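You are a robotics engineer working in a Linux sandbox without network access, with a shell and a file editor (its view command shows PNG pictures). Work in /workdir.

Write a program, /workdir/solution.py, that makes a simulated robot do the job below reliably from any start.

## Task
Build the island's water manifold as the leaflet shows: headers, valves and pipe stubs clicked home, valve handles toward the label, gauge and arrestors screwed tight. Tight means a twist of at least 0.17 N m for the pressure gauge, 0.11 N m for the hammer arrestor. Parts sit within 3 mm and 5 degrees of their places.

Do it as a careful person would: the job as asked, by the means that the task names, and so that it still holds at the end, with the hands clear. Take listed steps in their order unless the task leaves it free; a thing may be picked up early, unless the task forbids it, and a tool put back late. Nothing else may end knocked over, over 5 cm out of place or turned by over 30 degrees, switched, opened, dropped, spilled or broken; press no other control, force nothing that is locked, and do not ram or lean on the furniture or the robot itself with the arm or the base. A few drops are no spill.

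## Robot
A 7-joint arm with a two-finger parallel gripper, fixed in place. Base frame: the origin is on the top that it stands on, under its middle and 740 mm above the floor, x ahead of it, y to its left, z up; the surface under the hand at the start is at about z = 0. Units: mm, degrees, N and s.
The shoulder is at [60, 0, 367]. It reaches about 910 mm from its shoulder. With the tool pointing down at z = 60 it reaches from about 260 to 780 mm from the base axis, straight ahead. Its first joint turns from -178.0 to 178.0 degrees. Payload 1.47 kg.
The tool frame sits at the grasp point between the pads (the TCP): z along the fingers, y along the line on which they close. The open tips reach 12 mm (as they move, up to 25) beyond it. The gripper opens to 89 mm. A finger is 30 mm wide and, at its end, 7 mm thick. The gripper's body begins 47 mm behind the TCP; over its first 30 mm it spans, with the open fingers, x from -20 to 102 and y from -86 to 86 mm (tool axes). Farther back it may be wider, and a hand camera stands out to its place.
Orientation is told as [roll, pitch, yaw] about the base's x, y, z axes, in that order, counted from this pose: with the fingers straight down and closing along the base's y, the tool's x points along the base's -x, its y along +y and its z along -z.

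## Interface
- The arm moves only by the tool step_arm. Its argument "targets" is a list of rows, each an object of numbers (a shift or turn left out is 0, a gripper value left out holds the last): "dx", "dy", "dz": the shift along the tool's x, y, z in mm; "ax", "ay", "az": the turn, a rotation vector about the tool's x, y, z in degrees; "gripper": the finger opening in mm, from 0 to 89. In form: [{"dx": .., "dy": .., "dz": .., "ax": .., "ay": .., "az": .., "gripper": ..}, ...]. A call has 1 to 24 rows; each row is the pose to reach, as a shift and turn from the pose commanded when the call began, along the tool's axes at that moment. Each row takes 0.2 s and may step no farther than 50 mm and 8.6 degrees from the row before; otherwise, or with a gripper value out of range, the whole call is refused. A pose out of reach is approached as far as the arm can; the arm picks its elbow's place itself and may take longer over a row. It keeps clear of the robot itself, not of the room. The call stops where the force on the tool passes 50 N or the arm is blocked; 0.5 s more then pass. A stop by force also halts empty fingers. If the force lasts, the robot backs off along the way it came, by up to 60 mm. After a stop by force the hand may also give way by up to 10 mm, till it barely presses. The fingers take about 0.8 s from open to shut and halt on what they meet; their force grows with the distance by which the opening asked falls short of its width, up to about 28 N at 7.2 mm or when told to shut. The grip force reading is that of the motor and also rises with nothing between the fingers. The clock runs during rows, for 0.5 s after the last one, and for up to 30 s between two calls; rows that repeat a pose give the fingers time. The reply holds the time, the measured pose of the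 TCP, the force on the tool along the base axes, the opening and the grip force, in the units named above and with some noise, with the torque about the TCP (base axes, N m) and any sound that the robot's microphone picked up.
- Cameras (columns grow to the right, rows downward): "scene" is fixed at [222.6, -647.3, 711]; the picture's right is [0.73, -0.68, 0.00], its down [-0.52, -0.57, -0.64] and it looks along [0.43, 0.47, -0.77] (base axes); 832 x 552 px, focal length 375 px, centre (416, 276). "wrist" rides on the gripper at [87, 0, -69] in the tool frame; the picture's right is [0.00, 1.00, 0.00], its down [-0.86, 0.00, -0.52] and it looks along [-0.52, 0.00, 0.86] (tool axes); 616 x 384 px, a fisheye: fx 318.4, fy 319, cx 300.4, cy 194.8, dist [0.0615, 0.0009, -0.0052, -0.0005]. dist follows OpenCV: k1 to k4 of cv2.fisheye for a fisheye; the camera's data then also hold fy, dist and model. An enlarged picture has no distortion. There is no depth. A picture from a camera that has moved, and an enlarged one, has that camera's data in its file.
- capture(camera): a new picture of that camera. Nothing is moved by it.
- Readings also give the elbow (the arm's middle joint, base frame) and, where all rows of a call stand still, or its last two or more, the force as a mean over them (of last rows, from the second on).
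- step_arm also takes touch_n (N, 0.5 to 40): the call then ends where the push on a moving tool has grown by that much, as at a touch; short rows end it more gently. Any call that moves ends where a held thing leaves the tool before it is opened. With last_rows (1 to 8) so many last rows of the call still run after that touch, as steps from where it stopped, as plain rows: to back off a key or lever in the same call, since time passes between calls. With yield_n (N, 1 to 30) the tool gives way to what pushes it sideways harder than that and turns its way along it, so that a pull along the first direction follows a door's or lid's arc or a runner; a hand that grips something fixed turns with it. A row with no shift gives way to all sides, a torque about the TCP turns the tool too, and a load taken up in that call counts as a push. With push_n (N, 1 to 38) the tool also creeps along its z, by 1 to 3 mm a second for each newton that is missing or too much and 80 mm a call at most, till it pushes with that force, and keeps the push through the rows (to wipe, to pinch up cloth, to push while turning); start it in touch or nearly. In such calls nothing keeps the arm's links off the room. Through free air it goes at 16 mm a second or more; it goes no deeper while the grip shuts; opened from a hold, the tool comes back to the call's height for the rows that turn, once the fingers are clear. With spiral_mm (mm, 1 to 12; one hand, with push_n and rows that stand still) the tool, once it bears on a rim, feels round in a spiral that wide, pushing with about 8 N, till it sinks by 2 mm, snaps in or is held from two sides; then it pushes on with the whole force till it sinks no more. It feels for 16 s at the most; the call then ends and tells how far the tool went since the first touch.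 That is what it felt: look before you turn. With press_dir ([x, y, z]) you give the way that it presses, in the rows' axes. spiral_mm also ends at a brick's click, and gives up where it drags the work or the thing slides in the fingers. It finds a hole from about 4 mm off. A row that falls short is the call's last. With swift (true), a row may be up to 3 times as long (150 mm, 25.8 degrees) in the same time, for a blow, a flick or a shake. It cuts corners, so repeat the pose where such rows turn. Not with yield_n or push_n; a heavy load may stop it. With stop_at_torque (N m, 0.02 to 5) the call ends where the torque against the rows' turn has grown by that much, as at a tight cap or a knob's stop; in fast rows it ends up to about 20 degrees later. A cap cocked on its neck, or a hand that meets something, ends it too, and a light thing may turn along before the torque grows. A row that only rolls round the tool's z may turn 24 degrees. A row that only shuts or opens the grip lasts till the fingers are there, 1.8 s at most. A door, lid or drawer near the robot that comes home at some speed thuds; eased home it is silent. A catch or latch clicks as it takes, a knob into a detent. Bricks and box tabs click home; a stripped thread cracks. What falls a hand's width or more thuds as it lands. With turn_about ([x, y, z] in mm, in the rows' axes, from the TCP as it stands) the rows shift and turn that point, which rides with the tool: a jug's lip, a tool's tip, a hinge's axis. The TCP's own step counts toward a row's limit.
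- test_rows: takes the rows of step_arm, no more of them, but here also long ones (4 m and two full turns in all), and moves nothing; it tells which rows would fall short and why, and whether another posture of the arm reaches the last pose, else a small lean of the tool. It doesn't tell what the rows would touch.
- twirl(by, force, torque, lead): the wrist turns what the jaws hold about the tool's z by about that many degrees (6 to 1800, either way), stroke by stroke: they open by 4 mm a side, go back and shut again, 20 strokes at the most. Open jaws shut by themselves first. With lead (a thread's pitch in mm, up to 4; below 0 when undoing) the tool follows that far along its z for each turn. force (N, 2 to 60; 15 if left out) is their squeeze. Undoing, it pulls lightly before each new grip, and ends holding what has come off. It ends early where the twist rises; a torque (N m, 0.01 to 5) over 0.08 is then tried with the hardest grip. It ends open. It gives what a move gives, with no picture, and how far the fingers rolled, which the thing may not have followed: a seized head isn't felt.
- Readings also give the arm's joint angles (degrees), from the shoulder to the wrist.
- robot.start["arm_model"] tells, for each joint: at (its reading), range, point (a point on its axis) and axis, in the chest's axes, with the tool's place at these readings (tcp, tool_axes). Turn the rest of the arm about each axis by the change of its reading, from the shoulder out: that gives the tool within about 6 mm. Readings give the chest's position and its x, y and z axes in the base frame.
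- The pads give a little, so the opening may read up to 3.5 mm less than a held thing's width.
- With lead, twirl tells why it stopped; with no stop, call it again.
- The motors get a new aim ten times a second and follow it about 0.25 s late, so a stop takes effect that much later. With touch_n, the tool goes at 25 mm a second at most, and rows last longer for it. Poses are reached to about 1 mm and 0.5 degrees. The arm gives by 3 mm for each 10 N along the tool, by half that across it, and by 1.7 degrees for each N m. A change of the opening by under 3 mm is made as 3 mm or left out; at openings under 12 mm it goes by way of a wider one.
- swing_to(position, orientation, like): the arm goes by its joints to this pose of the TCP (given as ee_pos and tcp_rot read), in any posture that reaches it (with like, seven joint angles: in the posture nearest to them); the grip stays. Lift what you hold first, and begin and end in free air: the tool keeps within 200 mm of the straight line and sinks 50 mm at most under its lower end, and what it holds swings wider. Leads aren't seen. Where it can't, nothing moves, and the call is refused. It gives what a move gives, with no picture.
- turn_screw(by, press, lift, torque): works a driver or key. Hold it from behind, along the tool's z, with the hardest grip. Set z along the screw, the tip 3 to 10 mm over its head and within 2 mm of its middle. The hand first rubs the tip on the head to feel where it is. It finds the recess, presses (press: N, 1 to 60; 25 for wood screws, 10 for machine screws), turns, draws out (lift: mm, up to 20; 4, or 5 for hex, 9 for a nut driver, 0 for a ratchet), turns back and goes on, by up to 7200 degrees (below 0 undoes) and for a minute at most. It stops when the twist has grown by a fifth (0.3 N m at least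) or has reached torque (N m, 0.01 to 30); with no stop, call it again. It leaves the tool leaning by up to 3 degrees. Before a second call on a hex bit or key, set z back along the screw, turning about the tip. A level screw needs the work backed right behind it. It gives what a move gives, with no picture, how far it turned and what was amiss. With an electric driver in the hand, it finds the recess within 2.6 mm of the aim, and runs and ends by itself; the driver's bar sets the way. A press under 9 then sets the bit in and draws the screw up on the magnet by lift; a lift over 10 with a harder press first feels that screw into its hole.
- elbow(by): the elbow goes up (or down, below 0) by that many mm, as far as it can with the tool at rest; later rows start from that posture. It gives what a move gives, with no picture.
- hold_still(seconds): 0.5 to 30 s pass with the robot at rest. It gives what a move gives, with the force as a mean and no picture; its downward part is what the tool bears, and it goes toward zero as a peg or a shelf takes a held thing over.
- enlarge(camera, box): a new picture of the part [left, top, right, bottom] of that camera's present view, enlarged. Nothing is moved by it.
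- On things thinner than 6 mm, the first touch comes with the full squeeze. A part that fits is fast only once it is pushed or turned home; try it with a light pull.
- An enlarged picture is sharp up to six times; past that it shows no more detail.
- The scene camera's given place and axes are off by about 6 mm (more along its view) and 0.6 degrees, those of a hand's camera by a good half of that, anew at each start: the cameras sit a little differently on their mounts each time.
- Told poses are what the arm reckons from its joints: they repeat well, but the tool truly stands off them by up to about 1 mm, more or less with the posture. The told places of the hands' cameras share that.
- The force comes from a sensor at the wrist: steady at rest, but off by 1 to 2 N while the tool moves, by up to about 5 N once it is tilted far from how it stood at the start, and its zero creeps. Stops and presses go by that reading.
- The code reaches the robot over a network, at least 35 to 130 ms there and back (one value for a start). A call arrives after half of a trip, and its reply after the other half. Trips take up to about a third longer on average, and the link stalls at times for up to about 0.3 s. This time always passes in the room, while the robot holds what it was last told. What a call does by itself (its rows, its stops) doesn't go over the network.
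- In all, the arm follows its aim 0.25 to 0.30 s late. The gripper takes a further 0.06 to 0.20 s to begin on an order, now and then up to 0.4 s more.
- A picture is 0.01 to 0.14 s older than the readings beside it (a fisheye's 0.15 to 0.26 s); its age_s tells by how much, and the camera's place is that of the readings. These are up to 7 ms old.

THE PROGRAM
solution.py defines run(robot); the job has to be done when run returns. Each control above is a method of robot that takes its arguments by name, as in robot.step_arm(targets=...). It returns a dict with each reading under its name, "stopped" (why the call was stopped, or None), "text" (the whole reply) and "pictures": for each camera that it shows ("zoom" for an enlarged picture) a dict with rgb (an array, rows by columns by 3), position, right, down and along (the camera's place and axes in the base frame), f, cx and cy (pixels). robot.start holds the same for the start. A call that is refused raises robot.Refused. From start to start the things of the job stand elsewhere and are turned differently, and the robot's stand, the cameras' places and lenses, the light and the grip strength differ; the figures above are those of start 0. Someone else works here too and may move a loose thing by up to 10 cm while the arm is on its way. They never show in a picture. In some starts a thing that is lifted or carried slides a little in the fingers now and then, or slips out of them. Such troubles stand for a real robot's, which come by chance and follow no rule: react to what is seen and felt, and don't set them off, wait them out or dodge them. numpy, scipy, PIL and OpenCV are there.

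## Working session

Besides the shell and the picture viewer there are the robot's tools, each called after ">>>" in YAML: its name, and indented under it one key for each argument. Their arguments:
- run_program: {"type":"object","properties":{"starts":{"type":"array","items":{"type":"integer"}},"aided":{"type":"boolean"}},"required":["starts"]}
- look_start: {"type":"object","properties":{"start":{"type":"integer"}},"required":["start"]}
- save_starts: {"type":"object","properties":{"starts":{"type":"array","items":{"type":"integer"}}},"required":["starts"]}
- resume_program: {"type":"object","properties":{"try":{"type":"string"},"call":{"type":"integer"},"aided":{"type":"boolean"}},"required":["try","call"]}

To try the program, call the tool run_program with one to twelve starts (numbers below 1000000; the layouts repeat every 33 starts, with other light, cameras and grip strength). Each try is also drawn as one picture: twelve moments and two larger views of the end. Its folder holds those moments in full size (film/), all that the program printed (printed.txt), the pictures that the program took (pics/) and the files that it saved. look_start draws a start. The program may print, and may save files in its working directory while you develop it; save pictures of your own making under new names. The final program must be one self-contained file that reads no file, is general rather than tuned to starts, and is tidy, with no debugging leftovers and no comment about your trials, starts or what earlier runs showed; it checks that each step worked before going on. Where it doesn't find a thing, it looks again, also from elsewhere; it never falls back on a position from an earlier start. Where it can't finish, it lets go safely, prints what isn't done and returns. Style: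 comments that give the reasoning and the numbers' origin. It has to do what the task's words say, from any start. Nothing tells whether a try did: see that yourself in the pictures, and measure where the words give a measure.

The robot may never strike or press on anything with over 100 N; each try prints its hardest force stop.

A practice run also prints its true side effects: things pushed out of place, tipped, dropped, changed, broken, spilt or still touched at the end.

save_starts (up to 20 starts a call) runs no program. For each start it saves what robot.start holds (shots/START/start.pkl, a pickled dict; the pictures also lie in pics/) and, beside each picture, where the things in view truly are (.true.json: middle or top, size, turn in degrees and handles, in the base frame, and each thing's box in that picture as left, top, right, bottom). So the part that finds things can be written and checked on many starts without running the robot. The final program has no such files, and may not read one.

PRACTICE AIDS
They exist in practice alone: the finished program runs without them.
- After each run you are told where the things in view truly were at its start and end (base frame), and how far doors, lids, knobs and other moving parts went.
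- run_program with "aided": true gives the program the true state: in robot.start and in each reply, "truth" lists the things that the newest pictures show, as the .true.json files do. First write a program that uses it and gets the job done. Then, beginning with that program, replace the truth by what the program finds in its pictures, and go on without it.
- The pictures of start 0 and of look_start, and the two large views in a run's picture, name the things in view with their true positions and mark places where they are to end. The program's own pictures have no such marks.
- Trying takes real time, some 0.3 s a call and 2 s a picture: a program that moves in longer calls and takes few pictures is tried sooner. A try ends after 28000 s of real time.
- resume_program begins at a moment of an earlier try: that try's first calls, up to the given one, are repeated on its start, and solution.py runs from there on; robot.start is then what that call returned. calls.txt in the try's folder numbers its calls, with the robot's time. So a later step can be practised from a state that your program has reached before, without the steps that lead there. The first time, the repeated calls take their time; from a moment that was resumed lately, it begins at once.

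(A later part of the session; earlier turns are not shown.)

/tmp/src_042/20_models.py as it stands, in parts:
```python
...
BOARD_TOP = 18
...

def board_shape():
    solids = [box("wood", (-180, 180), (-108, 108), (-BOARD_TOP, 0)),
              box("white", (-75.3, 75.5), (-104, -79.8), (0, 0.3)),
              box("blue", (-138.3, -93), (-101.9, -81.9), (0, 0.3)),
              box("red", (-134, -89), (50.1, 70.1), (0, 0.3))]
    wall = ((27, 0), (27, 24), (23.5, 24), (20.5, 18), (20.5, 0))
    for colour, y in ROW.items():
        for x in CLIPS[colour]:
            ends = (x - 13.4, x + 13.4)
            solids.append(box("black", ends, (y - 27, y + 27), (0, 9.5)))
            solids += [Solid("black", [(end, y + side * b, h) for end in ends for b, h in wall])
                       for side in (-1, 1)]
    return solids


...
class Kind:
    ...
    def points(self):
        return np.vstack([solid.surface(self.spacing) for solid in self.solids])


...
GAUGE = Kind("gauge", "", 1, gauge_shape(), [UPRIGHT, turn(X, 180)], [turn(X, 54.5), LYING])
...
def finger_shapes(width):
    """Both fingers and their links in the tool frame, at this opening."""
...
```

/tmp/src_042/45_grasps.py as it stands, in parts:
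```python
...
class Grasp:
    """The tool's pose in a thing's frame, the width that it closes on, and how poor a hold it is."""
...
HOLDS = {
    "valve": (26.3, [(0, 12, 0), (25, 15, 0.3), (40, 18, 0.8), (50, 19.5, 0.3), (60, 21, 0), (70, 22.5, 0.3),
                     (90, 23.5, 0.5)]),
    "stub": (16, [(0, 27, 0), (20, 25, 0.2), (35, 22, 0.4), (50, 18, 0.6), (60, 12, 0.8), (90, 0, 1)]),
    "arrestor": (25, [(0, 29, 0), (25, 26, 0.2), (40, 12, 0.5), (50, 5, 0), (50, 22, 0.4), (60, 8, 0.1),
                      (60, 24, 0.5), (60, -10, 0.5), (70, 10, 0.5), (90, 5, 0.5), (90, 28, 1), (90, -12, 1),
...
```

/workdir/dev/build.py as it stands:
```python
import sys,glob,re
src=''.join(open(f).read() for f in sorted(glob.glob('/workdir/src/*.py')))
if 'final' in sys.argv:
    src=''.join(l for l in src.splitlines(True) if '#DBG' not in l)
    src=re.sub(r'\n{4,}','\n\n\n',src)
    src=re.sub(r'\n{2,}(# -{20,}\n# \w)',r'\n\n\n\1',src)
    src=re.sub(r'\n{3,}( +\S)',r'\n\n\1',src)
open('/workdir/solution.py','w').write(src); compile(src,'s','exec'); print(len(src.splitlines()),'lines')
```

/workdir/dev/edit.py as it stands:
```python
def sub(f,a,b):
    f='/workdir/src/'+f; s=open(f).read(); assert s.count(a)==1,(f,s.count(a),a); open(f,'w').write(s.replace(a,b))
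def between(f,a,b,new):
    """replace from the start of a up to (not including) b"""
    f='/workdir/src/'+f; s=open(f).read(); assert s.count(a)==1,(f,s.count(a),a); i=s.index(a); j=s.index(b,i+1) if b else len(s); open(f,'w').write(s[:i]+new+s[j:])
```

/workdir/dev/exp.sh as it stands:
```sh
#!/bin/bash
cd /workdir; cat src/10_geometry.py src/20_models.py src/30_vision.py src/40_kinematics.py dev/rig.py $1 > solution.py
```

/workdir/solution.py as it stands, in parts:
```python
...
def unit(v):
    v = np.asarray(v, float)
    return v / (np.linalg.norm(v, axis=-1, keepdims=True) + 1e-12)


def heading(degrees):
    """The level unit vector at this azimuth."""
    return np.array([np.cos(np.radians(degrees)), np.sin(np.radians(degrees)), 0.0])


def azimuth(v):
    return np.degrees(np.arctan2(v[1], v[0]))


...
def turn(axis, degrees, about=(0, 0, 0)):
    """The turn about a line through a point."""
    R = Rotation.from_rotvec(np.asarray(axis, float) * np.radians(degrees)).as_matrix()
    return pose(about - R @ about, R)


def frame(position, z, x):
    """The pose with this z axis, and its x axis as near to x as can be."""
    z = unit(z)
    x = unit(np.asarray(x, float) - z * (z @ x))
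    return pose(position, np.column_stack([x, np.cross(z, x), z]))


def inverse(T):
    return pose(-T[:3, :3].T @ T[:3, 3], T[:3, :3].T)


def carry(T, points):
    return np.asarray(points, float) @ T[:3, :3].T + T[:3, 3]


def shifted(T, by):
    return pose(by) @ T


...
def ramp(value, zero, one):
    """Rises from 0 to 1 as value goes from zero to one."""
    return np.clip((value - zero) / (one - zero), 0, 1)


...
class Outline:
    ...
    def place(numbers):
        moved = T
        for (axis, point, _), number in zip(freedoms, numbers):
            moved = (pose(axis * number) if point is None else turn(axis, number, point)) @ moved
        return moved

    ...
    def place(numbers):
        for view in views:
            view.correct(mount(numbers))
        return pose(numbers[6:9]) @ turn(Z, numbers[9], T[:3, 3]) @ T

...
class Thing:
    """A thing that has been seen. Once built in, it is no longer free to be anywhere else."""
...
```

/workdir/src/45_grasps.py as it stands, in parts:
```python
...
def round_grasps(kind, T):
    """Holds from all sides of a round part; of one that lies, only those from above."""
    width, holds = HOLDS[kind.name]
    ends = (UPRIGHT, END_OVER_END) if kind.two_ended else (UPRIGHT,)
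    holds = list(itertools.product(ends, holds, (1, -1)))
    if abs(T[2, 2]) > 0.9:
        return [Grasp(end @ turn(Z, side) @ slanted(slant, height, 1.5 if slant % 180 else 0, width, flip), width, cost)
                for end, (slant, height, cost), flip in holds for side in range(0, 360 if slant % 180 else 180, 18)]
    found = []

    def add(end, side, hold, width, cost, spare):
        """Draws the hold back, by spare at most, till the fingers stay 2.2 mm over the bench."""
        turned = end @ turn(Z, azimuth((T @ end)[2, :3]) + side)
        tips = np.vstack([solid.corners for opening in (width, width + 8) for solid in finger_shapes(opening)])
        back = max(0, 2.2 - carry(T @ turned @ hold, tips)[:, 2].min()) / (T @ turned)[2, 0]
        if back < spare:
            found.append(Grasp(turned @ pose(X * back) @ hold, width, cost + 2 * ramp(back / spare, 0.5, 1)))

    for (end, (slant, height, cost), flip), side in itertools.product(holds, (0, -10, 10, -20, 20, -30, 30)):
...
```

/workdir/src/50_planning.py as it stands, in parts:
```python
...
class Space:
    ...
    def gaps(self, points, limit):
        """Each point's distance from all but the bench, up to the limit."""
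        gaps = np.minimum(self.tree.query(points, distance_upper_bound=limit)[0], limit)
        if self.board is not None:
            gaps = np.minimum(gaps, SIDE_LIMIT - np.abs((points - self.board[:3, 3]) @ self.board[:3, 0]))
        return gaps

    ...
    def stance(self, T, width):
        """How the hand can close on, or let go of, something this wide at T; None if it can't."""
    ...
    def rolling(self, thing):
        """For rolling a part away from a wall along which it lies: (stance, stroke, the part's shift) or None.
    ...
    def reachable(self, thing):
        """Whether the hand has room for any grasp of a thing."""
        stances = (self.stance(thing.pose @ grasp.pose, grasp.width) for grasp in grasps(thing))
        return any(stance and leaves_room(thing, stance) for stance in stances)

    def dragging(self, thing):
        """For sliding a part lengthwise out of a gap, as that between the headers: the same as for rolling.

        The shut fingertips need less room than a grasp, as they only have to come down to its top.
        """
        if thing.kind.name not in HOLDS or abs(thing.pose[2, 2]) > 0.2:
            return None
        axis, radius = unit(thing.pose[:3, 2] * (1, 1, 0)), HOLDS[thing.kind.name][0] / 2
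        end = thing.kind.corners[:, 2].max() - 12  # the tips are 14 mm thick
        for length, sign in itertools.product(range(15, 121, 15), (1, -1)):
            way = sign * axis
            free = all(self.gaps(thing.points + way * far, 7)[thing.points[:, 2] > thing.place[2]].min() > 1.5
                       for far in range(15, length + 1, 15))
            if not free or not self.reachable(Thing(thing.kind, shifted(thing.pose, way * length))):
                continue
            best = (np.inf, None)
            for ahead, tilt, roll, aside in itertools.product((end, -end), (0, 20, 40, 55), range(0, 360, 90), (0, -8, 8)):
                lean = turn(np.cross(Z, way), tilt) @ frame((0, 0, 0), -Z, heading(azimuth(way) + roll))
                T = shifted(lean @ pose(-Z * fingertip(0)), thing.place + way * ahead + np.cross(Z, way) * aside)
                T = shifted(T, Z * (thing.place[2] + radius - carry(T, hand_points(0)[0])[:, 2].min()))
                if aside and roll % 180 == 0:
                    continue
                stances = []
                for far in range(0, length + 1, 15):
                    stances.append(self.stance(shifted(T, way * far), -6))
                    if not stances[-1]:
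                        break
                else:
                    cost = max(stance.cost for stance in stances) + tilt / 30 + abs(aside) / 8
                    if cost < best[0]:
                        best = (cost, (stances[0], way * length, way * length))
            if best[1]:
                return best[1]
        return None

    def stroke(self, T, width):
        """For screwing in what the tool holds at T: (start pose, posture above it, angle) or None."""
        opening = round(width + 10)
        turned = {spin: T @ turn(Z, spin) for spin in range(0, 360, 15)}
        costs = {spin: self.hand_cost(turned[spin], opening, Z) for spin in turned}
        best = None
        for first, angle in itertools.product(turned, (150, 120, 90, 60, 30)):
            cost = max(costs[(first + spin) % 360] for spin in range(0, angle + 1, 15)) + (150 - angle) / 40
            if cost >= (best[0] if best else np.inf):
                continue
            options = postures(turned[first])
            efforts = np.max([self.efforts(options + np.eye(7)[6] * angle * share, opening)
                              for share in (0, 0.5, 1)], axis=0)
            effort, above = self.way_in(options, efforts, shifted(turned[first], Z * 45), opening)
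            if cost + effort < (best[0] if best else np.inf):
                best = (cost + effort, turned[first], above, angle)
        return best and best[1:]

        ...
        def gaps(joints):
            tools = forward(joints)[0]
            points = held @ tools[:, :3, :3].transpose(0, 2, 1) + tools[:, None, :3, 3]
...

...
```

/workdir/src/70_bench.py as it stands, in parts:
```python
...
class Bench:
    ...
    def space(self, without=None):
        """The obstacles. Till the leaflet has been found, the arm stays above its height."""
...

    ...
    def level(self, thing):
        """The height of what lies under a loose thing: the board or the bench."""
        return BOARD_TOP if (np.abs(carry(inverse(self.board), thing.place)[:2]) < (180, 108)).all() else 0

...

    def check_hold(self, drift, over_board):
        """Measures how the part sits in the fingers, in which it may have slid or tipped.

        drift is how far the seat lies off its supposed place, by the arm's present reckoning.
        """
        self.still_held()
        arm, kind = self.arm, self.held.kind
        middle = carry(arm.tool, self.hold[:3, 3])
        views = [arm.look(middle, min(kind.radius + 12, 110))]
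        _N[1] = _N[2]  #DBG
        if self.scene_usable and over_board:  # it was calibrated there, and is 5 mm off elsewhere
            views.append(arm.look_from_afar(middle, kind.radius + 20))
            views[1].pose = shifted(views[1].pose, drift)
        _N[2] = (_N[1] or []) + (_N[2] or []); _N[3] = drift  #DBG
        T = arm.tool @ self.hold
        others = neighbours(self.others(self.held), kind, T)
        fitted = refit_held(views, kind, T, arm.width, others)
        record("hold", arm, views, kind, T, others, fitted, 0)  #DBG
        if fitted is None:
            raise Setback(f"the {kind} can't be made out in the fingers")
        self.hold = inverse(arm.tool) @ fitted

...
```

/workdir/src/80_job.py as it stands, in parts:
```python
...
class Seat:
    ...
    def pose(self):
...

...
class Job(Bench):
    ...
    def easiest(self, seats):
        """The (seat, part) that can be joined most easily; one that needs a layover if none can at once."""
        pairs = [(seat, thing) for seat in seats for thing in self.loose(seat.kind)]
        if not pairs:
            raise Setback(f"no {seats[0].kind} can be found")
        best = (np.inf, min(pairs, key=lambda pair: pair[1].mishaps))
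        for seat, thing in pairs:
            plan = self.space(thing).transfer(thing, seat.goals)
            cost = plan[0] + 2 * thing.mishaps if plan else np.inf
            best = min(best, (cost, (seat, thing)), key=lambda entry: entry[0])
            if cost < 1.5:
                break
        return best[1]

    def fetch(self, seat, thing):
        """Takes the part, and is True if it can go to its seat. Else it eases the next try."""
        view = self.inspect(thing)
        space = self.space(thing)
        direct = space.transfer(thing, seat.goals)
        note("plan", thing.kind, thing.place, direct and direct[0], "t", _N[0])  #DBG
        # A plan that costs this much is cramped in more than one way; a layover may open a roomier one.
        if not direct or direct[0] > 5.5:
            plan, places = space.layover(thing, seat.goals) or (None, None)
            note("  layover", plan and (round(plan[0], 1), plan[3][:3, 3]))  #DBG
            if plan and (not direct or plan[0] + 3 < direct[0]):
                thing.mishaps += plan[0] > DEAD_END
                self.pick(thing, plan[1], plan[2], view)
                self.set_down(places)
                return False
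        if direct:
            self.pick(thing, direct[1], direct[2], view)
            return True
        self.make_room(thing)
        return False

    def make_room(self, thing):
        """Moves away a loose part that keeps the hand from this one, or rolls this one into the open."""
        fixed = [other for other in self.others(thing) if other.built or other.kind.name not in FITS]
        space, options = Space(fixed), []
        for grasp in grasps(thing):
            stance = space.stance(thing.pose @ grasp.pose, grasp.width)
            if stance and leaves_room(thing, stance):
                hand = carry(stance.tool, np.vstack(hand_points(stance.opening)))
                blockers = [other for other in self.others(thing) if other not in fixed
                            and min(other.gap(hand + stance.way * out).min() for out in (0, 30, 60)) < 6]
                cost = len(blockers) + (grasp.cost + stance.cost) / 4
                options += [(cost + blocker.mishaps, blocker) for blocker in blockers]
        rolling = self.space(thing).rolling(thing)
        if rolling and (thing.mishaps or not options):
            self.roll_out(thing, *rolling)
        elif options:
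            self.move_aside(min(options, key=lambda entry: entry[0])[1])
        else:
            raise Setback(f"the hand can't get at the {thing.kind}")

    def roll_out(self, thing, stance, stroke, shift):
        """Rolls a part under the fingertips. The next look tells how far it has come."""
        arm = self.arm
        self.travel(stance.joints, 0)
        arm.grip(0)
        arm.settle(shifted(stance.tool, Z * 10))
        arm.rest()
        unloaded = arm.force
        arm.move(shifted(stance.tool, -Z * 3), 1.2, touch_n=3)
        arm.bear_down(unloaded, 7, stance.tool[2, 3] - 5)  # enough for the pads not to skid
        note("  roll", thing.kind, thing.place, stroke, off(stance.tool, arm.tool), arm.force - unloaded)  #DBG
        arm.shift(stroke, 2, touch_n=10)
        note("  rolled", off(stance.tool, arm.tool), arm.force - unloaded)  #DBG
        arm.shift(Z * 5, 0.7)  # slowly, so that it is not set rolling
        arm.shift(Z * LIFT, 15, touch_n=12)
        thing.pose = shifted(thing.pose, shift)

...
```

```bash
cd /workdir && cat > /tmp/e.py <<'E'
from edit import *
between('50_planning.py','    def dragging(self, thing):','    def stroke(self, T, width):','''    def dragging(self, thing):
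        """For sliding a part lengthwise out of a gap, as that between the headers; returns what rolling does.

        The shut fingertips need less room than a grasp, since they only come down to the part's top.
        """
        if thing.kind.name not in HOLDS or thing.kind is GAUGE or abs(thing.pose[2, 2]) > 0.2:
            return None
        axis, top = unit(thing.pose[:3, 2] * (1, 1, 0)), thing.place + Z * HOLDS[thing.kind.name][0] / 2
        upper = thing.points[thing.points[:, 2] > thing.place[2]]
        for count, way in itertools.product(range(1, 12), (axis, -axis)):
            shifts = 15 * np.arange(count + 1)[:, None] * way
            if (self.gaps(upper + shifts[1:, None], 2).min() < 2
                    or not self.reachable(Thing(thing.kind, shifted(thing.pose, shifts[-1])))):
                continue
            options = []
            # Drawn by its front it runs straightest; but pressed past the board's edge, it would tip.
            for ahead, tilt, roll in itertools.product((0.7, 0, -0.7), (0, 20, 40, 55), range(0, 360, 90)):
                spot = top + way * ahead * thing.kind.corners[:, 2].max()
                if over_board(self.board, top) != over_board(self.board, spot + shifts[-1] + 8 * way):
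                    continue
                T = turn(np.cross(Z, way), tilt) @ frame((0, 0, 0), -Z, heading(azimuth(way) + roll))
                tips = carry(T, np.vstack([solid.corners for solid in finger_shapes(0)[:2]]))
                T = shifted(T, spot - tips[tips[:, 2] < tips[:, 2].min() + 0.5].mean(0))
                stances = list(itertools.takewhile(bool, (self.stance(shifted(T, shift), -6) for shift in shifts)))
                if len(stances) == len(shifts):
                    options.append((max(stance.cost for stance in stances) + tilt / 30 - ahead, stances[0]))
            if options:
                return min(options, key=lambda entry: entry[0])[1], shifts[-1], shifts[-1]
        return None

''')
sub('20_models.py','''def board_shape():
''','''def over_board(board, point):
    return (np.abs(carry(inverse(board), point)[:2]) < (180, 108)).all()


def board_shape():
''')
sub('70_bench.py','''return BOARD_TOP if (np.abs(carry(inverse(self.board), thing.place)[:2]) < (180, 108)).all() else 0''','''return BOARD_TOP if over_board(self.board, thing.place) else 0''')
sub('70_bench.py','def check_hold(self, drift, over_board):','def check_hold(self, drift, at_seat):')
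sub('70_bench.py','''if self.scene_usable and over_board:  # it was calibrated there, and is 5 mm off elsewhere''','''if self.scene_usable and at_seat:  # it was calibrated on the board, and is 5 mm off elsewhere''')
sub('45_grasps.py','''        """Draws the hold back, by spare at most, till the fingers stay 2.2 mm over the bench."""
''','''        """Draws the hold back, by spare at most, till the fingers stay 2.2 mm over what lies under them."""
''')
sub('45_grasps.py','''        back = max(0, 2.2 - carry(T @ turned @ hold, tips)[:, 2].min()) / (T @ turned)[2, 0]
        if back < spare:
            found.append(Grasp(turned @ pose(X * back) @ hold, width, cost + 2 * ramp(back / spare, 0.5, 1)))
''','''        for floor in floors:
            back = max(0, floor + 2.2 - carry(T @ turned @ hold, tips)[:, 2].min()) / (T @ turned)[2, 0]
            if back < spare:
                found.append(Grasp(turned @ pose(X * back) @ hold, width, cost + 2 * ramp(back / spare, 0.5, 1)))
''')
sub('45_grasps.py','''    found = []

    def add(''','''    # A part on the board may jut out over its edge, where the fingers can go deeper.
    found, floors = [], (0, BOARD_TOP) if carry(T, kind.corners)[:, 2].min() > BOARD_TOP - 4 else (0,)

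    def add(''')
sub('80_job.py','''        best = (np.inf, min(pairs, key=lambda pair: pair[1].mishaps))
''','''        # One that has fallen onto the board goes first: each part that is built in takes room from the hand.
        pairs = [(seat, thing) for seat, thing in pairs if self.level(thing) and thing.mishaps < 6] or pairs
        best = (np.inf, min(pairs, key=lambda pair: pair[1].mishaps))
''')
sub('80_job.py','or rolls this one into the open."""','or nudges this one into the open."""')
sub('80_job.py','''        rolling = self.space(thing).rolling(thing)
        if rolling and (thing.mishaps or not options):
            self.roll_out(thing, *rolling)
''','''        space = self.space(thing)
        # Between the headers, rolling would only take it from one wall to the other.
        ways = (space.dragging, space.rolling) if self.level(thing) else (space.rolling, space.dragging)
        plan = (thing.mishaps or not options) and (ways[0](thing) or ways[1](thing))
        if plan:
            self.nudge(thing, *plan)
''')
sub('80_job.py','''    def roll_out(self, thing, stance, stroke, shift):
        """Rolls a part under the fingertips. The next look tells how far it has come."""
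''','''    def nudge(self, thing, stance, stroke, shift):
        """Rolls or drags a part under the fingertips. The next look tells how far it has come."""
''')
E
dev/py /tmp/e.py && python3 dev/build.py final && python3 dev/lint.py && awk 'length>120' solution.py | wc -l; cp /tmp/final_v1.py dev/final_v1.py; export OMP_NUM_THREADS=1 OPENBLAS_NUM_THREADS=1; timeout 560 python3 dev/channel.py -260 > /tmp/c1.txt 2>&1 & timeout 560 python3 dev/channel.py -60 > /tmp/c2.txt 2>&1; wait; cat /tmp/c1.txt; echo; cat /tmp/c2.txt
```

```text
2699 lines
undefined set()
0
blue stub 5 0 | x0: - - | x35: - - | x70: - - | x104: G G | x135: G G (71s)
blue stub 5 1 | x0: - - | x35: - - | x70: - - | x104: G G | x135: G G (76s)
blue stub 5 2 | x0: - - | x35: - - | x70: - - | x104: G G | x135: G G (72s)
red stub 5 3 | x0: - - | x35: - - | x70: - - | x104: G d15/55 | x135: G G (72s)
red stub 5 4 | x0: - - | x35: - - | x70: - - | x104: G d15/55 | x135: G G (69s)
blue valve 2 0 | x0: d15/0 | x35: G | x70: G | x104: G | x135: G (2s)
red valve 4 0 | x0: - | x35: - | x70: d-60/0 | x104: G | x135: G (13s)

blue stub 5 0 | x0: - - | x35: - - | x70: - - | x104: G G | x135: G G (71s)
blue stub 5 1 | x0: - - | x35: - - | x70: - - | x104: G G | x135: G G (75s)
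blue stub 5 2 | x0: - - | x35: - - | x70: - - | x104: G G | x135: G G (72s)
red stub 5 3 | x0: - - | x35: - - | x70: - - | x104: G d15/55 | x135: G G (72s)
red stub 5 4 | x0: - - | x35: - - | x70: - - | x104: G d15/55 | x135: G G (70s)
blue valve 2 0 | x0: d15/20 | x35: G | x70: G | x104: G | x135: G (2s)
red valve 4 0 | x0: - | x35: - | x70: d-60/0 | x104: G | x135: G (13s)
```

```bash
cd /workdir && wc -l src/*.py && cat src/50_planning.py
```

```text
    12 src/00_about.py
    37 src/05_debug.py
   141 src/10_geometry.py
   180 src/20_models.py
   296 src/30_vision.py
   376 src/35_search.py
   115 src/40_kinematics.py
    94 src/45_grasps.py
   421 src/50_planning.py
   217 src/60_arm.py
   380 src/70_bench.py
   519 src/80_job.py
  2788 total

# ---------------------------------------------------------------------------------------------
# Planning
# ---------------------------------------------------------------------------------------------

LIFT = 70  # straight moves to and from a thing are this long
SIDE_LIMIT = 700  # the bench ends 600 mm each side of the board; a wall and a next bench follow
DEAD_END = 20  # a cost above that of any transfer that leads to the goal
STAND_POINTS = np.vstack([solid.surface(9) for solid in STAND])
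# The arm as balls that enclose it in the fixed camera's pictures: (frame of forward(), centre, radius).
ARM_BALLS = [(1, (0, 0, 0), 72), (1, (-70, 0, 70), 60), (1, (-77, 0, 150), 55), (1, (-77, 0, 230), 55),
             (2, (0, 0, 0), 62), (2, (-76, 0, 0), 58), (2, (-76, 0, 45), 46)]
# The two ends of the shoulder's housing, and how near to them the robot lets the last five balls come.
HOUSING, HOUSING_ROOM = np.array([(0, 80, 0), (0, -65, 0)]), np.array([128, 128, 128, 82, 82])


@functools.cache
def hand_points(width, coarse=False):
    """Points on the fingers, and on the rest of the hand, in the tool frame."""
    shapes = finger_shapes(width)
    return (np.vstack([solid.surface(9 if coarse else 3) for solid in shapes[:4]]),
            np.vstack([solid.surface(18 if coarse else 9) for solid in shapes[4:] + HAND_BODY]))


@functools.cache
def own_tree(kind):
    return cKDTree(kind.points)


def leaves_room(thing, stance):
    """Whether the hand is clear of the thing's other parts, at this stance and on its way there."""
    for out in (0, 10, 20, 30, 40):
        own = inverse(thing.pose) @ shifted(stance.tool, stance.way * out)
        for points, room in zip(hand_points(stance.opening), (1.5, 5)):
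            if own_tree(thing.kind).query(carry(own, points), distance_upper_bound=room)[0].min() < room:
                return False
    return True


class Stance:
    """A pose of the tool at a thing, with the opening, the way out and the posture at its end."""

    def __init__(self, tool, opening, way, joints, cost):
        self.tool, self.opening, self.way, self.joints, self.cost = tool, opening, way, joints, cost

    @property
    def above(self):
        return shifted(self.tool, self.way * LIFT)


class Space:
    """What the robot has to keep clear of: the things, its own stand, the bench and the sides."""

    def __init__(self, things, floor=0):
        self.things, self.floor = things, floor
        self.board = next((thing.pose for thing in things if thing.kind is BOARD), None)
        self.tree = cKDTree(np.vstack([STAND_POINTS] + [thing.points for thing in things]))
        self.known = {}

    def gaps(self, points, limit):
        """Each point's distance from all but the bench, up to the limit."""
        gaps = np.minimum(self.tree.query(points, distance_upper_bound=limit)[0], limit)
        if self.board is not None:
            gaps = np.minimum(gaps, SIDE_LIMIT - np.abs((points - self.board[:3, 3]) @ self.board[:3, 0]))
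        return gaps

    def arm_gaps(self, joints, held):
        """For rows of joint angles: the arm's distance from all else, and from these points of the hand."""
        frames = forward(joints)
        centres = np.stack([frames[k, :, :3, :3] @ centre + frames[k, :, :3, 3] for k, centre, _ in ARM_BALLS], 1)
        radii = np.array([radius for _, _, radius in ARM_BALLS])
        gaps = (np.minimum(self.gaps(centres, 130), centres[..., 2] - self.floor) - radii).min(1)
        upper_arm = SHOULDER + np.linspace(0, 1, 5)[:, None] * (frames[1, :, None, :3, 3] - SHOULDER)
        links = np.concatenate([upper_arm, centres[:, 1:4]], 1) - frames[0, :, None, :3, 3]
        own = cKDTree(held).query(links @ frames[0, :, :3, :3])[0].min(1) - 58
        ends = SHOULDER + HOUSING @ about(2, -np.radians(np.atleast_2d(joints)[:, 0]))
        housing = np.linalg.norm(centres[:, None, 2:] - ends[:, :, None], axis=3) - HOUSING_ROOM
        return np.min([gaps, own, housing.min((1, 2))], axis=0)

    def efforts(self, joints, width):
        """For rows of joint angles: the cost of their strain and of lack of room; inf if they won't do."""
        gaps = self.arm_gaps(joints, hand_points(width, True)[1]) if len(joints) else np.zeros(0)
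        return np.where(allowed(joints) & (gaps > 5), strain(joints) + 2 * ramp(gaps, 30, 5) ** 2, np.inf)

    def way_in(self, options, efforts, above, width):
        """Of postures at a thing, the cheapest that follows on from one at the pose above. Its cost and that one."""
        higher = postures(above) if np.isfinite(efforts).any() else []
        if len(higher):
            apart = np.abs(higher[:, None] - options).max(2)
            costs = np.maximum(self.efforts(higher, width), efforts[apart.argmin(1)]) + apart.min(1) / 100
            costs[apart.min(1) > 45] = np.inf
            return costs.min(), higher[costs.argmin()]
        return np.inf, None

    def hand_cost(self, T, width, way):
        """0 where the hand has ample room all the way out from this pose, inf where it has none.

        Poses are reached to 1 mm, so the fingers need 1.5 mm; the body, which is modelled roughly, needs 5.
        """
        fingers, body = (carry(T, points) for points in hand_points(width))
        if fingers[:, 2].min() < 1.2 or body[:, 2].min() < 6:
            return np.inf
        finger_gap, body_gap = 4.5, 16
        for out in (0, 12, 30, 50, LIFT):
            finger_gap = min(finger_gap, self.gaps(fingers + out * way, finger_gap).min())
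            body_gap = min(body_gap, self.gaps(body + out * way, body_gap).min())
            if finger_gap < 1.5 or body_gap < 5:
                return np.inf
        return 2 * ramp(finger_gap, 4.5, 1.5) ** 2 + 2 * ramp(body_gap, 16, 5) ** 2

    def stance(self, T, width):
        """How the hand can close on, or let go of, something this wide at T; None if it can't."""
        key = (width, T.round(1).tobytes())
            self.known[key] = None
            way = unit(Z - T[:3, 1] * T[2, 1])  # as near to straight up as the fingers allow
            tight, wide = round(width + 6), min(round(width + 11), 89)  # a thing's place is good to 2 mm
            # Wide fingers forgive more, but only the tight ones show that nothing else lies between.
            if self.hand_cost(T, tight, way) < np.inf:
                cost, opening = min((self.hand_cost(T, wide, way), wide), (self.hand_cost(T, tight, way), tight))
                options = postures(T)
                effort, joints = self.way_in(options, self.efforts(options, opening), shifted(T, way * LIFT), opening)
                if effort < np.inf:
                    self.known[key] = Stance(T, opening, way, joints, cost + effort)

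    def put(self, grasp, goals, joints=None):
        """The best (cost, goal, stance) for a thing in this grasp, of (cost, pose) goals; or None."""
        best = None
        for cost, goal in sorted(goals, key=lambda entry: entry[0]):
            if best and cost >= best[0] - 0.3:
                break
            T = goal @ grasp.pose
            stance = self.stance(T, grasp.width) if T[2, 2] < -0.25 else None
            if stance:
                # Turning the wrist over needs a high, wide swing, which is best done empty-handed.
                swing = 0 if joints is None else np.abs(stance.joints - joints)[2:6].max() / 120
                if not best or cost + stance.cost + swing < best[0]:
                    best = (cost + stance.cost + swing, goal, stance)
        return best

    def transfer(self, thing, goals, first=False):
        """The best (cost, grasp, stance, goal) that takes a thing to a goal in one go, or None."""
        best = None
        for grasp in grasps(thing):
            if best and (first or grasp.cost > best[0] - 0.5):
                break
            if not any((goal @ grasp.pose)[2, 2] < -0.25 for _, goal in goals):
                continue
            pick = self.stance(thing.pose @ grasp.pose, grasp.width)
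            if pick and (not best or grasp.cost + pick.cost < best[0] - 0.3) and leaves_room(thing, pick):
                put = self.put(grasp, goals, pick.joints)
                if put and (not best or grasp.cost + pick.cost + put[0] < best[0]):
                    best = (grasp.cost + pick.cost + put[0], grasp, pick, put[1])
        return best

    def pressing(self, point, opening, tilts, mishaps):
        """The stance for the fingertips on a point, at one of these (tilt, cost) pairs; or None."""
        best, stir = (np.inf, None), np.random.default_rng(mishaps)
        for tilt, cost in tilts:
            for side, roll in itertools.product(range(0, 360 if tilt else 1, 60), range(0, 360, 30)):
                tip = pose(point) @ turn(heading(side), tilt) @ frame((0, 0, 0), -Z, heading(roll))
                own = cost + min(mishaps, 2) * 2 * stir.random()
                stance = self.stance(tip @ pose(-Z * fingertip(opening)), opening - 6) if own < best[0] else None
                if stance and own + stance.cost < best[0]:
                    best = (own + stance.cost, stance)
        return best[1]

    def rolling(self, thing):
        """For rolling a part away from a wall along which it lies: (stance, stroke, the part's shift) or None.

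        The shut fingertips bear on it with their 30 mm wide ends, along which it rolls as far as
        along the bench. They lean, so that the edge that trails stays clear over the wall.
        """
        if not thing.kind.round or abs(thing.pose[2, 2]) > 0.2:
            return None
        across, radius = unit(np.cross(thing.pose[:3, 2], Z)), HOLDS[thing.kind.name][0] / 2
        free = [way for way in (across, -across)
                if all(self.gaps(thing.points + way * far, 2).min() == 2 for far in (9, 18))]
        if len(free) != 1:
            return None
        away, best = free[0], (np.inf, None)
        for tilt, trailing, flip in itertools.product((6, 20), (25, 16, 10, 6), (1, -1)):
            lean = turn(np.cross(Z, away), tilt)[:3, :3]
            ahead, up, length = lean @ away, lean @ Z, min(trailing - 3, 20)
            T = frame(thing.place + up * (radius + fingertip(0)) + ahead * (15 - trailing), -up, flip * ahead)
            stances = [self.stance(shifted(T, (away + ahead) * rolled), -6) for rolled in (0, length)]
            if all(stances):
                cost = max(stance.cost for stance in stances) + tilt / 20 - length / 4
                if cost < best[0]:
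                    best = (cost, (stances[0], (away + ahead) * length, away * length))
        return best[1]

    def reachable(self, thing):
        """Whether the hand has room for any grasp of a thing."""
        stances = (self.stance(thing.pose @ grasp.pose, grasp.width) for grasp in grasps(thing))
        return any(stance and leaves_room(thing, stance) for stance in stances)

    def dragging(self, thing):
        """For sliding a part lengthwise out of a gap, as that between the headers; returns what rolling does.

        The shut fingertips need less room than a grasp, since they only come down to the part's top.
        """
        if thing.kind.name not in HOLDS or thing.kind is GAUGE or abs(thing.pose[2, 2]) > 0.2:
            return None
        axis, top = unit(thing.pose[:3, 2] * (1, 1, 0)), thing.place + Z * HOLDS[thing.kind.name][0] / 2
        upper = thing.points[thing.points[:, 2] > thing.place[2]]
        for count, way in itertools.product(range(1, 12), (axis, -axis)):
            shifts = 15 * np.arange(count + 1)[:, None] * way
            if (self.gaps(upper + shifts[1:, None], 2).min() < 2
                    or not self.reachable(Thing(thing.kind, shifted(thing.pose, shifts[-1])))):
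                continue
            options = []
            # Drawn by its front it runs straightest; but pressed past the board's edge, it would tip.
            for ahead, tilt, roll in itertools.product((0.7, 0, -0.7), (0, 20, 40, 55), range(0, 360, 90)):
                spot = top + way * ahead * thing.kind.corners[:, 2].max()
                if over_board(self.board, top) != over_board(self.board, spot + shifts[-1] + 8 * way):
                    continue
                T = turn(np.cross(Z, way), tilt) @ frame((0, 0, 0), -Z, heading(azimuth(way) + roll))
                tips = carry(T, np.vstack([solid.corners for solid in finger_shapes(0)[:2]]))
                T = shifted(T, spot - tips[tips[:, 2] < tips[:, 2].min() + 0.5].mean(0))
                stances = list(itertools.takewhile(bool, (self.stance(shifted(T, shift), -6) for shift in shifts)))
                if len(stances) == len(shifts):
                    options.append((max(stance.cost for stance in stances) + tilt / 30 - ahead, stances[0]))
            if options:
                return min(options, key=lambda entry: entry[0])[1], shifts[-1], shifts[-1]
        return None

    def stroke(self, T, width):
        """For screwing in what the tool holds at T: (start pose, posture above it, angle) or None."""
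        opening = round(width + 10)
        turned = {spin: T @ turn(Z, spin) for spin in range(0, 360, 15)}
        costs = {spin: self.hand_cost(turned[spin], opening, Z) for spin in turned}
        best = None
        for first, angle in itertools.product(turned, (150, 120, 90, 60, 30)):
            cost = max(costs[(first + spin) % 360] for spin in range(0, angle + 1, 15)) + (150 - angle) / 40
            if cost >= (best[0] if best else np.inf):
                continue
            options = postures(turned[first])
            efforts = np.max([self.efforts(options + np.eye(7)[6] * angle * share, opening)
                              for share in (0, 0.5, 1)], axis=0)
            effort, above = self.way_in(options, efforts, shifted(turned[first], Z * 45), opening)
            if cost + effort < (best[0] if best else np.inf):
                best = (cost + effort, turned[first], above, angle)
        return best and best[1:]

    def swivel(self, thing, angle, closing=None):
        """For turning a built-in part about z, with the fingers closing along this line if any: the stance, or None."""
        best = (np.inf, None)
        for grasp in grasps(thing):
            if grasp.cost > best[0] - 0.5:
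                break
            if closing is not None and abs((thing.pose @ grasp.pose)[:3, 1] @ closing) < 0.9:
                continue
            stances = []
            for spin in np.linspace(0, angle, int(abs(angle) / 8) + 2):
                stances.append(self.stance(turn(Z, spin, thing.place) @ thing.pose @ grasp.pose, grasp.width))
                if not stances[-1] or np.abs(stances[-1].joints - stances[0].joints).max() > 60 + abs(angle):
                    break
            else:
                cost = grasp.cost + max(stance.cost for stance in stances)
                if cost < best[0] and leaves_room(thing, stances[0]):
                    best = (cost, stances[0])
        return best[1]

    def free_spots(self, near):
        """The six best places on the bench to set something down: roomy, in easy reach, near."""
        grid = np.stack(np.meshgrid(np.arange(-470, 471, 30), np.arange(-240, 301, 30), [0]), -1)
        spots = carry(self.board, grid.reshape(-1, 3)) * (1, 1, 0)
        room = cKDTree(self.tree.data[:, :2]).query(spots[:, :2])[0]
        # 440 mm from the shoulder is about the middle of the arm's reach with the fingers down.
        reach = np.linalg.norm((spots - SHOULDER)[:, :2], axis=1)
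        worth = (np.minimum(room, 160) - np.maximum(np.abs(reach - 440) - 100, 0)
                 - 0.05 * np.linalg.norm(spots - near, axis=1))
        chosen = []
        for _ in range(6):
            chosen.append(spots[worth.argmax()])
            worth[np.linalg.norm(spots - chosen[-1], axis=1) < 110] = -np.inf
        return chosen

    def perches(self, kind, spot):
        """The poses in which a thing has room to be set down at a spot."""
        poses = [pose(spot) @ turn(Z, yaw) @ rest for rest in kind.perches for yaw in range(0, 360, 30)]
        return [T for T in poses if self.gaps(carry(T, kind.points), 25).min() == 25]

    def layover(self, thing, goals):
        """The best transfer to a spot on the bench, from which the thing can go on to the goals.

        Returns it with the (cost, pose) pairs of that spot, or None. Where no spot leads on, the
        cost is over DEAD_END and the choice is left to chance: another one may lead on from there.
        """
        kind, best, stir = thing.kind, None, np.random.default_rng(thing.mishaps)
        for spot in self.free_spots(thing.place):
            places = []
            for T in self.perches(kind, spot):
                onward = self.transfer(Thing(kind, T), goals, first=True) if goals else (0,)
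                places.append((onward[0] if onward else DEAD_END + 5 * stir.random(), T))
                if onward and kind.name == "header" and T[2, 2] > 0.9:
                    # Let go short of upright, it drops onto its feet; it would stay leaning at 37 degrees.
                    for lean in (-22, -14, 14, 22):
                        leaning = kind.resting(pose(rotation=T[:3, :3]) @ turn(X, lean))
                        places.append((onward[0] + abs(lean) / 20, pose(spot) @ leaning))
            plan = self.transfer(thing, places)
            if plan and (not best or plan[0] < best[0][0]):
                best = plan, places
            if best and best[0][0] < 7:
                break
        return best

    def way_out(self, thing, tool, width):
        """The shifts that bring a held thing out from under the plate, if it lies there."""
        points = thing.points

        def roofed(shift, heights):
            return any(PLATE.outside(points + shift + Z * height).min() < 3 for height in heights)

        if not roofed(0, range(0, 105, 15)):
            return []
        hand = carry(tool, np.vstack(hand_points(round(width), True)))
        options = []
        for lift, length, bearing in itertools.product((26, 12, 2), (25, 50, 90, 140), range(0, 360, 30)):
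            slide = Z * lift + heading(bearing) * length
            if roofed(0, [lift]) or roofed(slide - heading(bearing) * 8, range(0, 105, 15)):
                continue
            path = [slide - heading(bearing) * length * share for share in (0.7, 0.35, 0)]
            if min(self.gaps(hand + shift, 5).min() for shift in path) == 5 and len(postures(shifted(tool, slide))):
                brushed = sum((self.gaps(points + shift, 3) < 3).sum() for shift in path)
                options.append((length + 5 * brushed - lift, lift, tuple(slide)))
        return [Z * min(options)[1], np.array(min(options)[2])] if options else None

    def route(self, start, end, width, load):
        """Joint angles to pass through from start to end, with these points of a held thing."""
        held = np.vstack(hand_points(round(width), True) + (load,))

        def gaps(joints):
            tools = forward(joints)[0]
            points = held @ tools[:, :3, :3].transpose(0, 2, 1) + tools[:, None, :3, 3]
            hand = np.minimum(self.gaps(points, 40), points[..., 2] - self.floor).min(1)
            return np.minimum(hand, self.arm_gaps(joints, held) + 15)

        @functools.cache
        def risk(a, b):
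            steps = np.linspace(a, b, int(np.abs(np.subtract(a, b)).max() / 3) + 2)
            # A swing is fast and blind. It keeps 12 mm clear, and less only near an end that has less.
            from_ends = np.linalg.norm(forward(steps)[0, :, None, :3, 3] - forward([start, end])[0, :, :3, 3], axis=2)
            room, least = gaps(steps), np.minimum(12, (at_ends + 0.03 * from_ends).min(1))
            return 60 * (ramp(room, 40, 10) ** 2).sum() if (room > least).all() else np.inf

        def length(path):
            return np.abs(np.diff(path, axis=0)).max(1).sum() + 20 * len(path)

        def cost(path):
            return length(path) + sum(risk(tuple(a), tuple(b)) for a, b in itertools.pairwise(path))

        def ways_up(joints):
            """From a posture: as it is, or straight up; and from there with the elbow drawn high."""
            ways = [[joints]]
            for height in (70, 150, 240):
                above = nearest_posture(shifted(forward(joints)[0, 0], Z * height), ways[-1][-1], 20)
                if above is not None:
                    above[1] = max(above[1], -32)
                    ways += [ways[-1] + [above]] if allowed(above[None])[0] else []
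            for way, share in itertools.product(ways[::2], (0.4, 1)):
                high = way[-1].copy()
                high[[1, 3]] += share * ((np.clip(high[1], -30, -15), 105) - high[[1, 3]])
                high[5] -= (high - way[-1])[[1, 3]].sum() * np.cos(np.radians(high[4]))
                ways += [way + [high]] if allowed(high[None])[0] else []
            return ways

        def detour(trees):
            """Grows the clear ways from both ends by random hops, till two of them meet."""
            stir = np.random.default_rng(len(self.tree.data))
            for count in range(600):
                grown, other = trees[count % 2], trees[1 - count % 2]
                aim = stir.normal(start + stir.random() * (end - start), 30)
                way = min(grown, key=lambda way: np.linalg.norm(way[-1] - aim))
                tip = way[-1] + (aim - way[-1]) * min(1, stir.uniform(4, 30) / np.abs(aim - way[-1]).max())
                if allowed(tip[None])[0] and cost([way[-1], tip]) < np.inf:
                    grown.append(way + [tip])
                    back = min(other, key=lambda way: np.linalg.norm(way[-1] - tip))
                    if cost([tip, back[-1]]) < np.inf:
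                        return (grown[-1] + back[::-1])[::-1 if count % 2 else 1]
            return None

        at_ends = gaps(np.array([start, end])) - 3
        outs, backs, chosen = ways_up(start), ways_up(end), None
        for path in sorted((out + back[::-1] for out in outs for back in backs), key=length):
            best = cost(chosen) if chosen else np.inf
            if length(path) > best:
                break
            if cost(path) < best:
                chosen = path
        if not chosen: note("  detour", start, end, at_ends)  #DBG
        chosen = chosen or detour([[way for way in ways if len(way) == 1 or cost(way) < np.inf]
                                   for ways in (outs, backs)])
        return chosen and chosen[1:]

    def lookouts(self, point, distance, joints, bearing=None, roll=None):
        """Postures, the best first, from which the wrist camera sees the point: from above, or from this bearing."""
        hiders = [(STAND, np.eye(4))] + [thing.body for thing in self.things if thing.kind is LEAFLET]
        options = []
        for slant, side in [(0, 0)] + list(itertools.product((18, 35), range(0, 360, 45))):
            back = Z * np.cos(np.radians(slant)) + heading(side) * np.sin(np.radians(slant))
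            wanted = Z if bearing is None else unit(Z + 0.55 * heading(bearing))
            eye = point + back * distance
            if first_hit(hiders, eye, -back[None])[0][0] < distance - 20:
                continue
            for turned in range(0, 360, 45):
                T = frame(eye, -back, heading(turned)) @ inverse(CAMERA)
                found = postures(T, np.arange(-168.0, 169, 4))
                if len(found):
                    # A wrist that is turned over is slow to get out of, and no look is worth that.
                    costs = strain(found) + np.abs(found - joints).max(1) / 150 + 4 * ramp(found[:, 5], 0, -30)
                    twist = 0 if roll is None else angle_between(heading(turned), heading(roll)) / 30
                    options.append((costs.min() + angle_between(back, wanted) / 12 + twist, found[costs.argmin()]))
        hand = np.vstack([points for width in (20, 55, 89) for points in hand_points(width, True)])  # it opens there
        for _, option in sorted(options, key=lambda entry: entry[0]):
            points = carry(forward(option)[0, 0], hand)
            hand_gap = min(self.gaps(points, 30).min(), points[:, 2].min() - self.floor)
            if hand_gap > 25 and self.arm_gaps(option, hand)[0] > 15:
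                yield option
```

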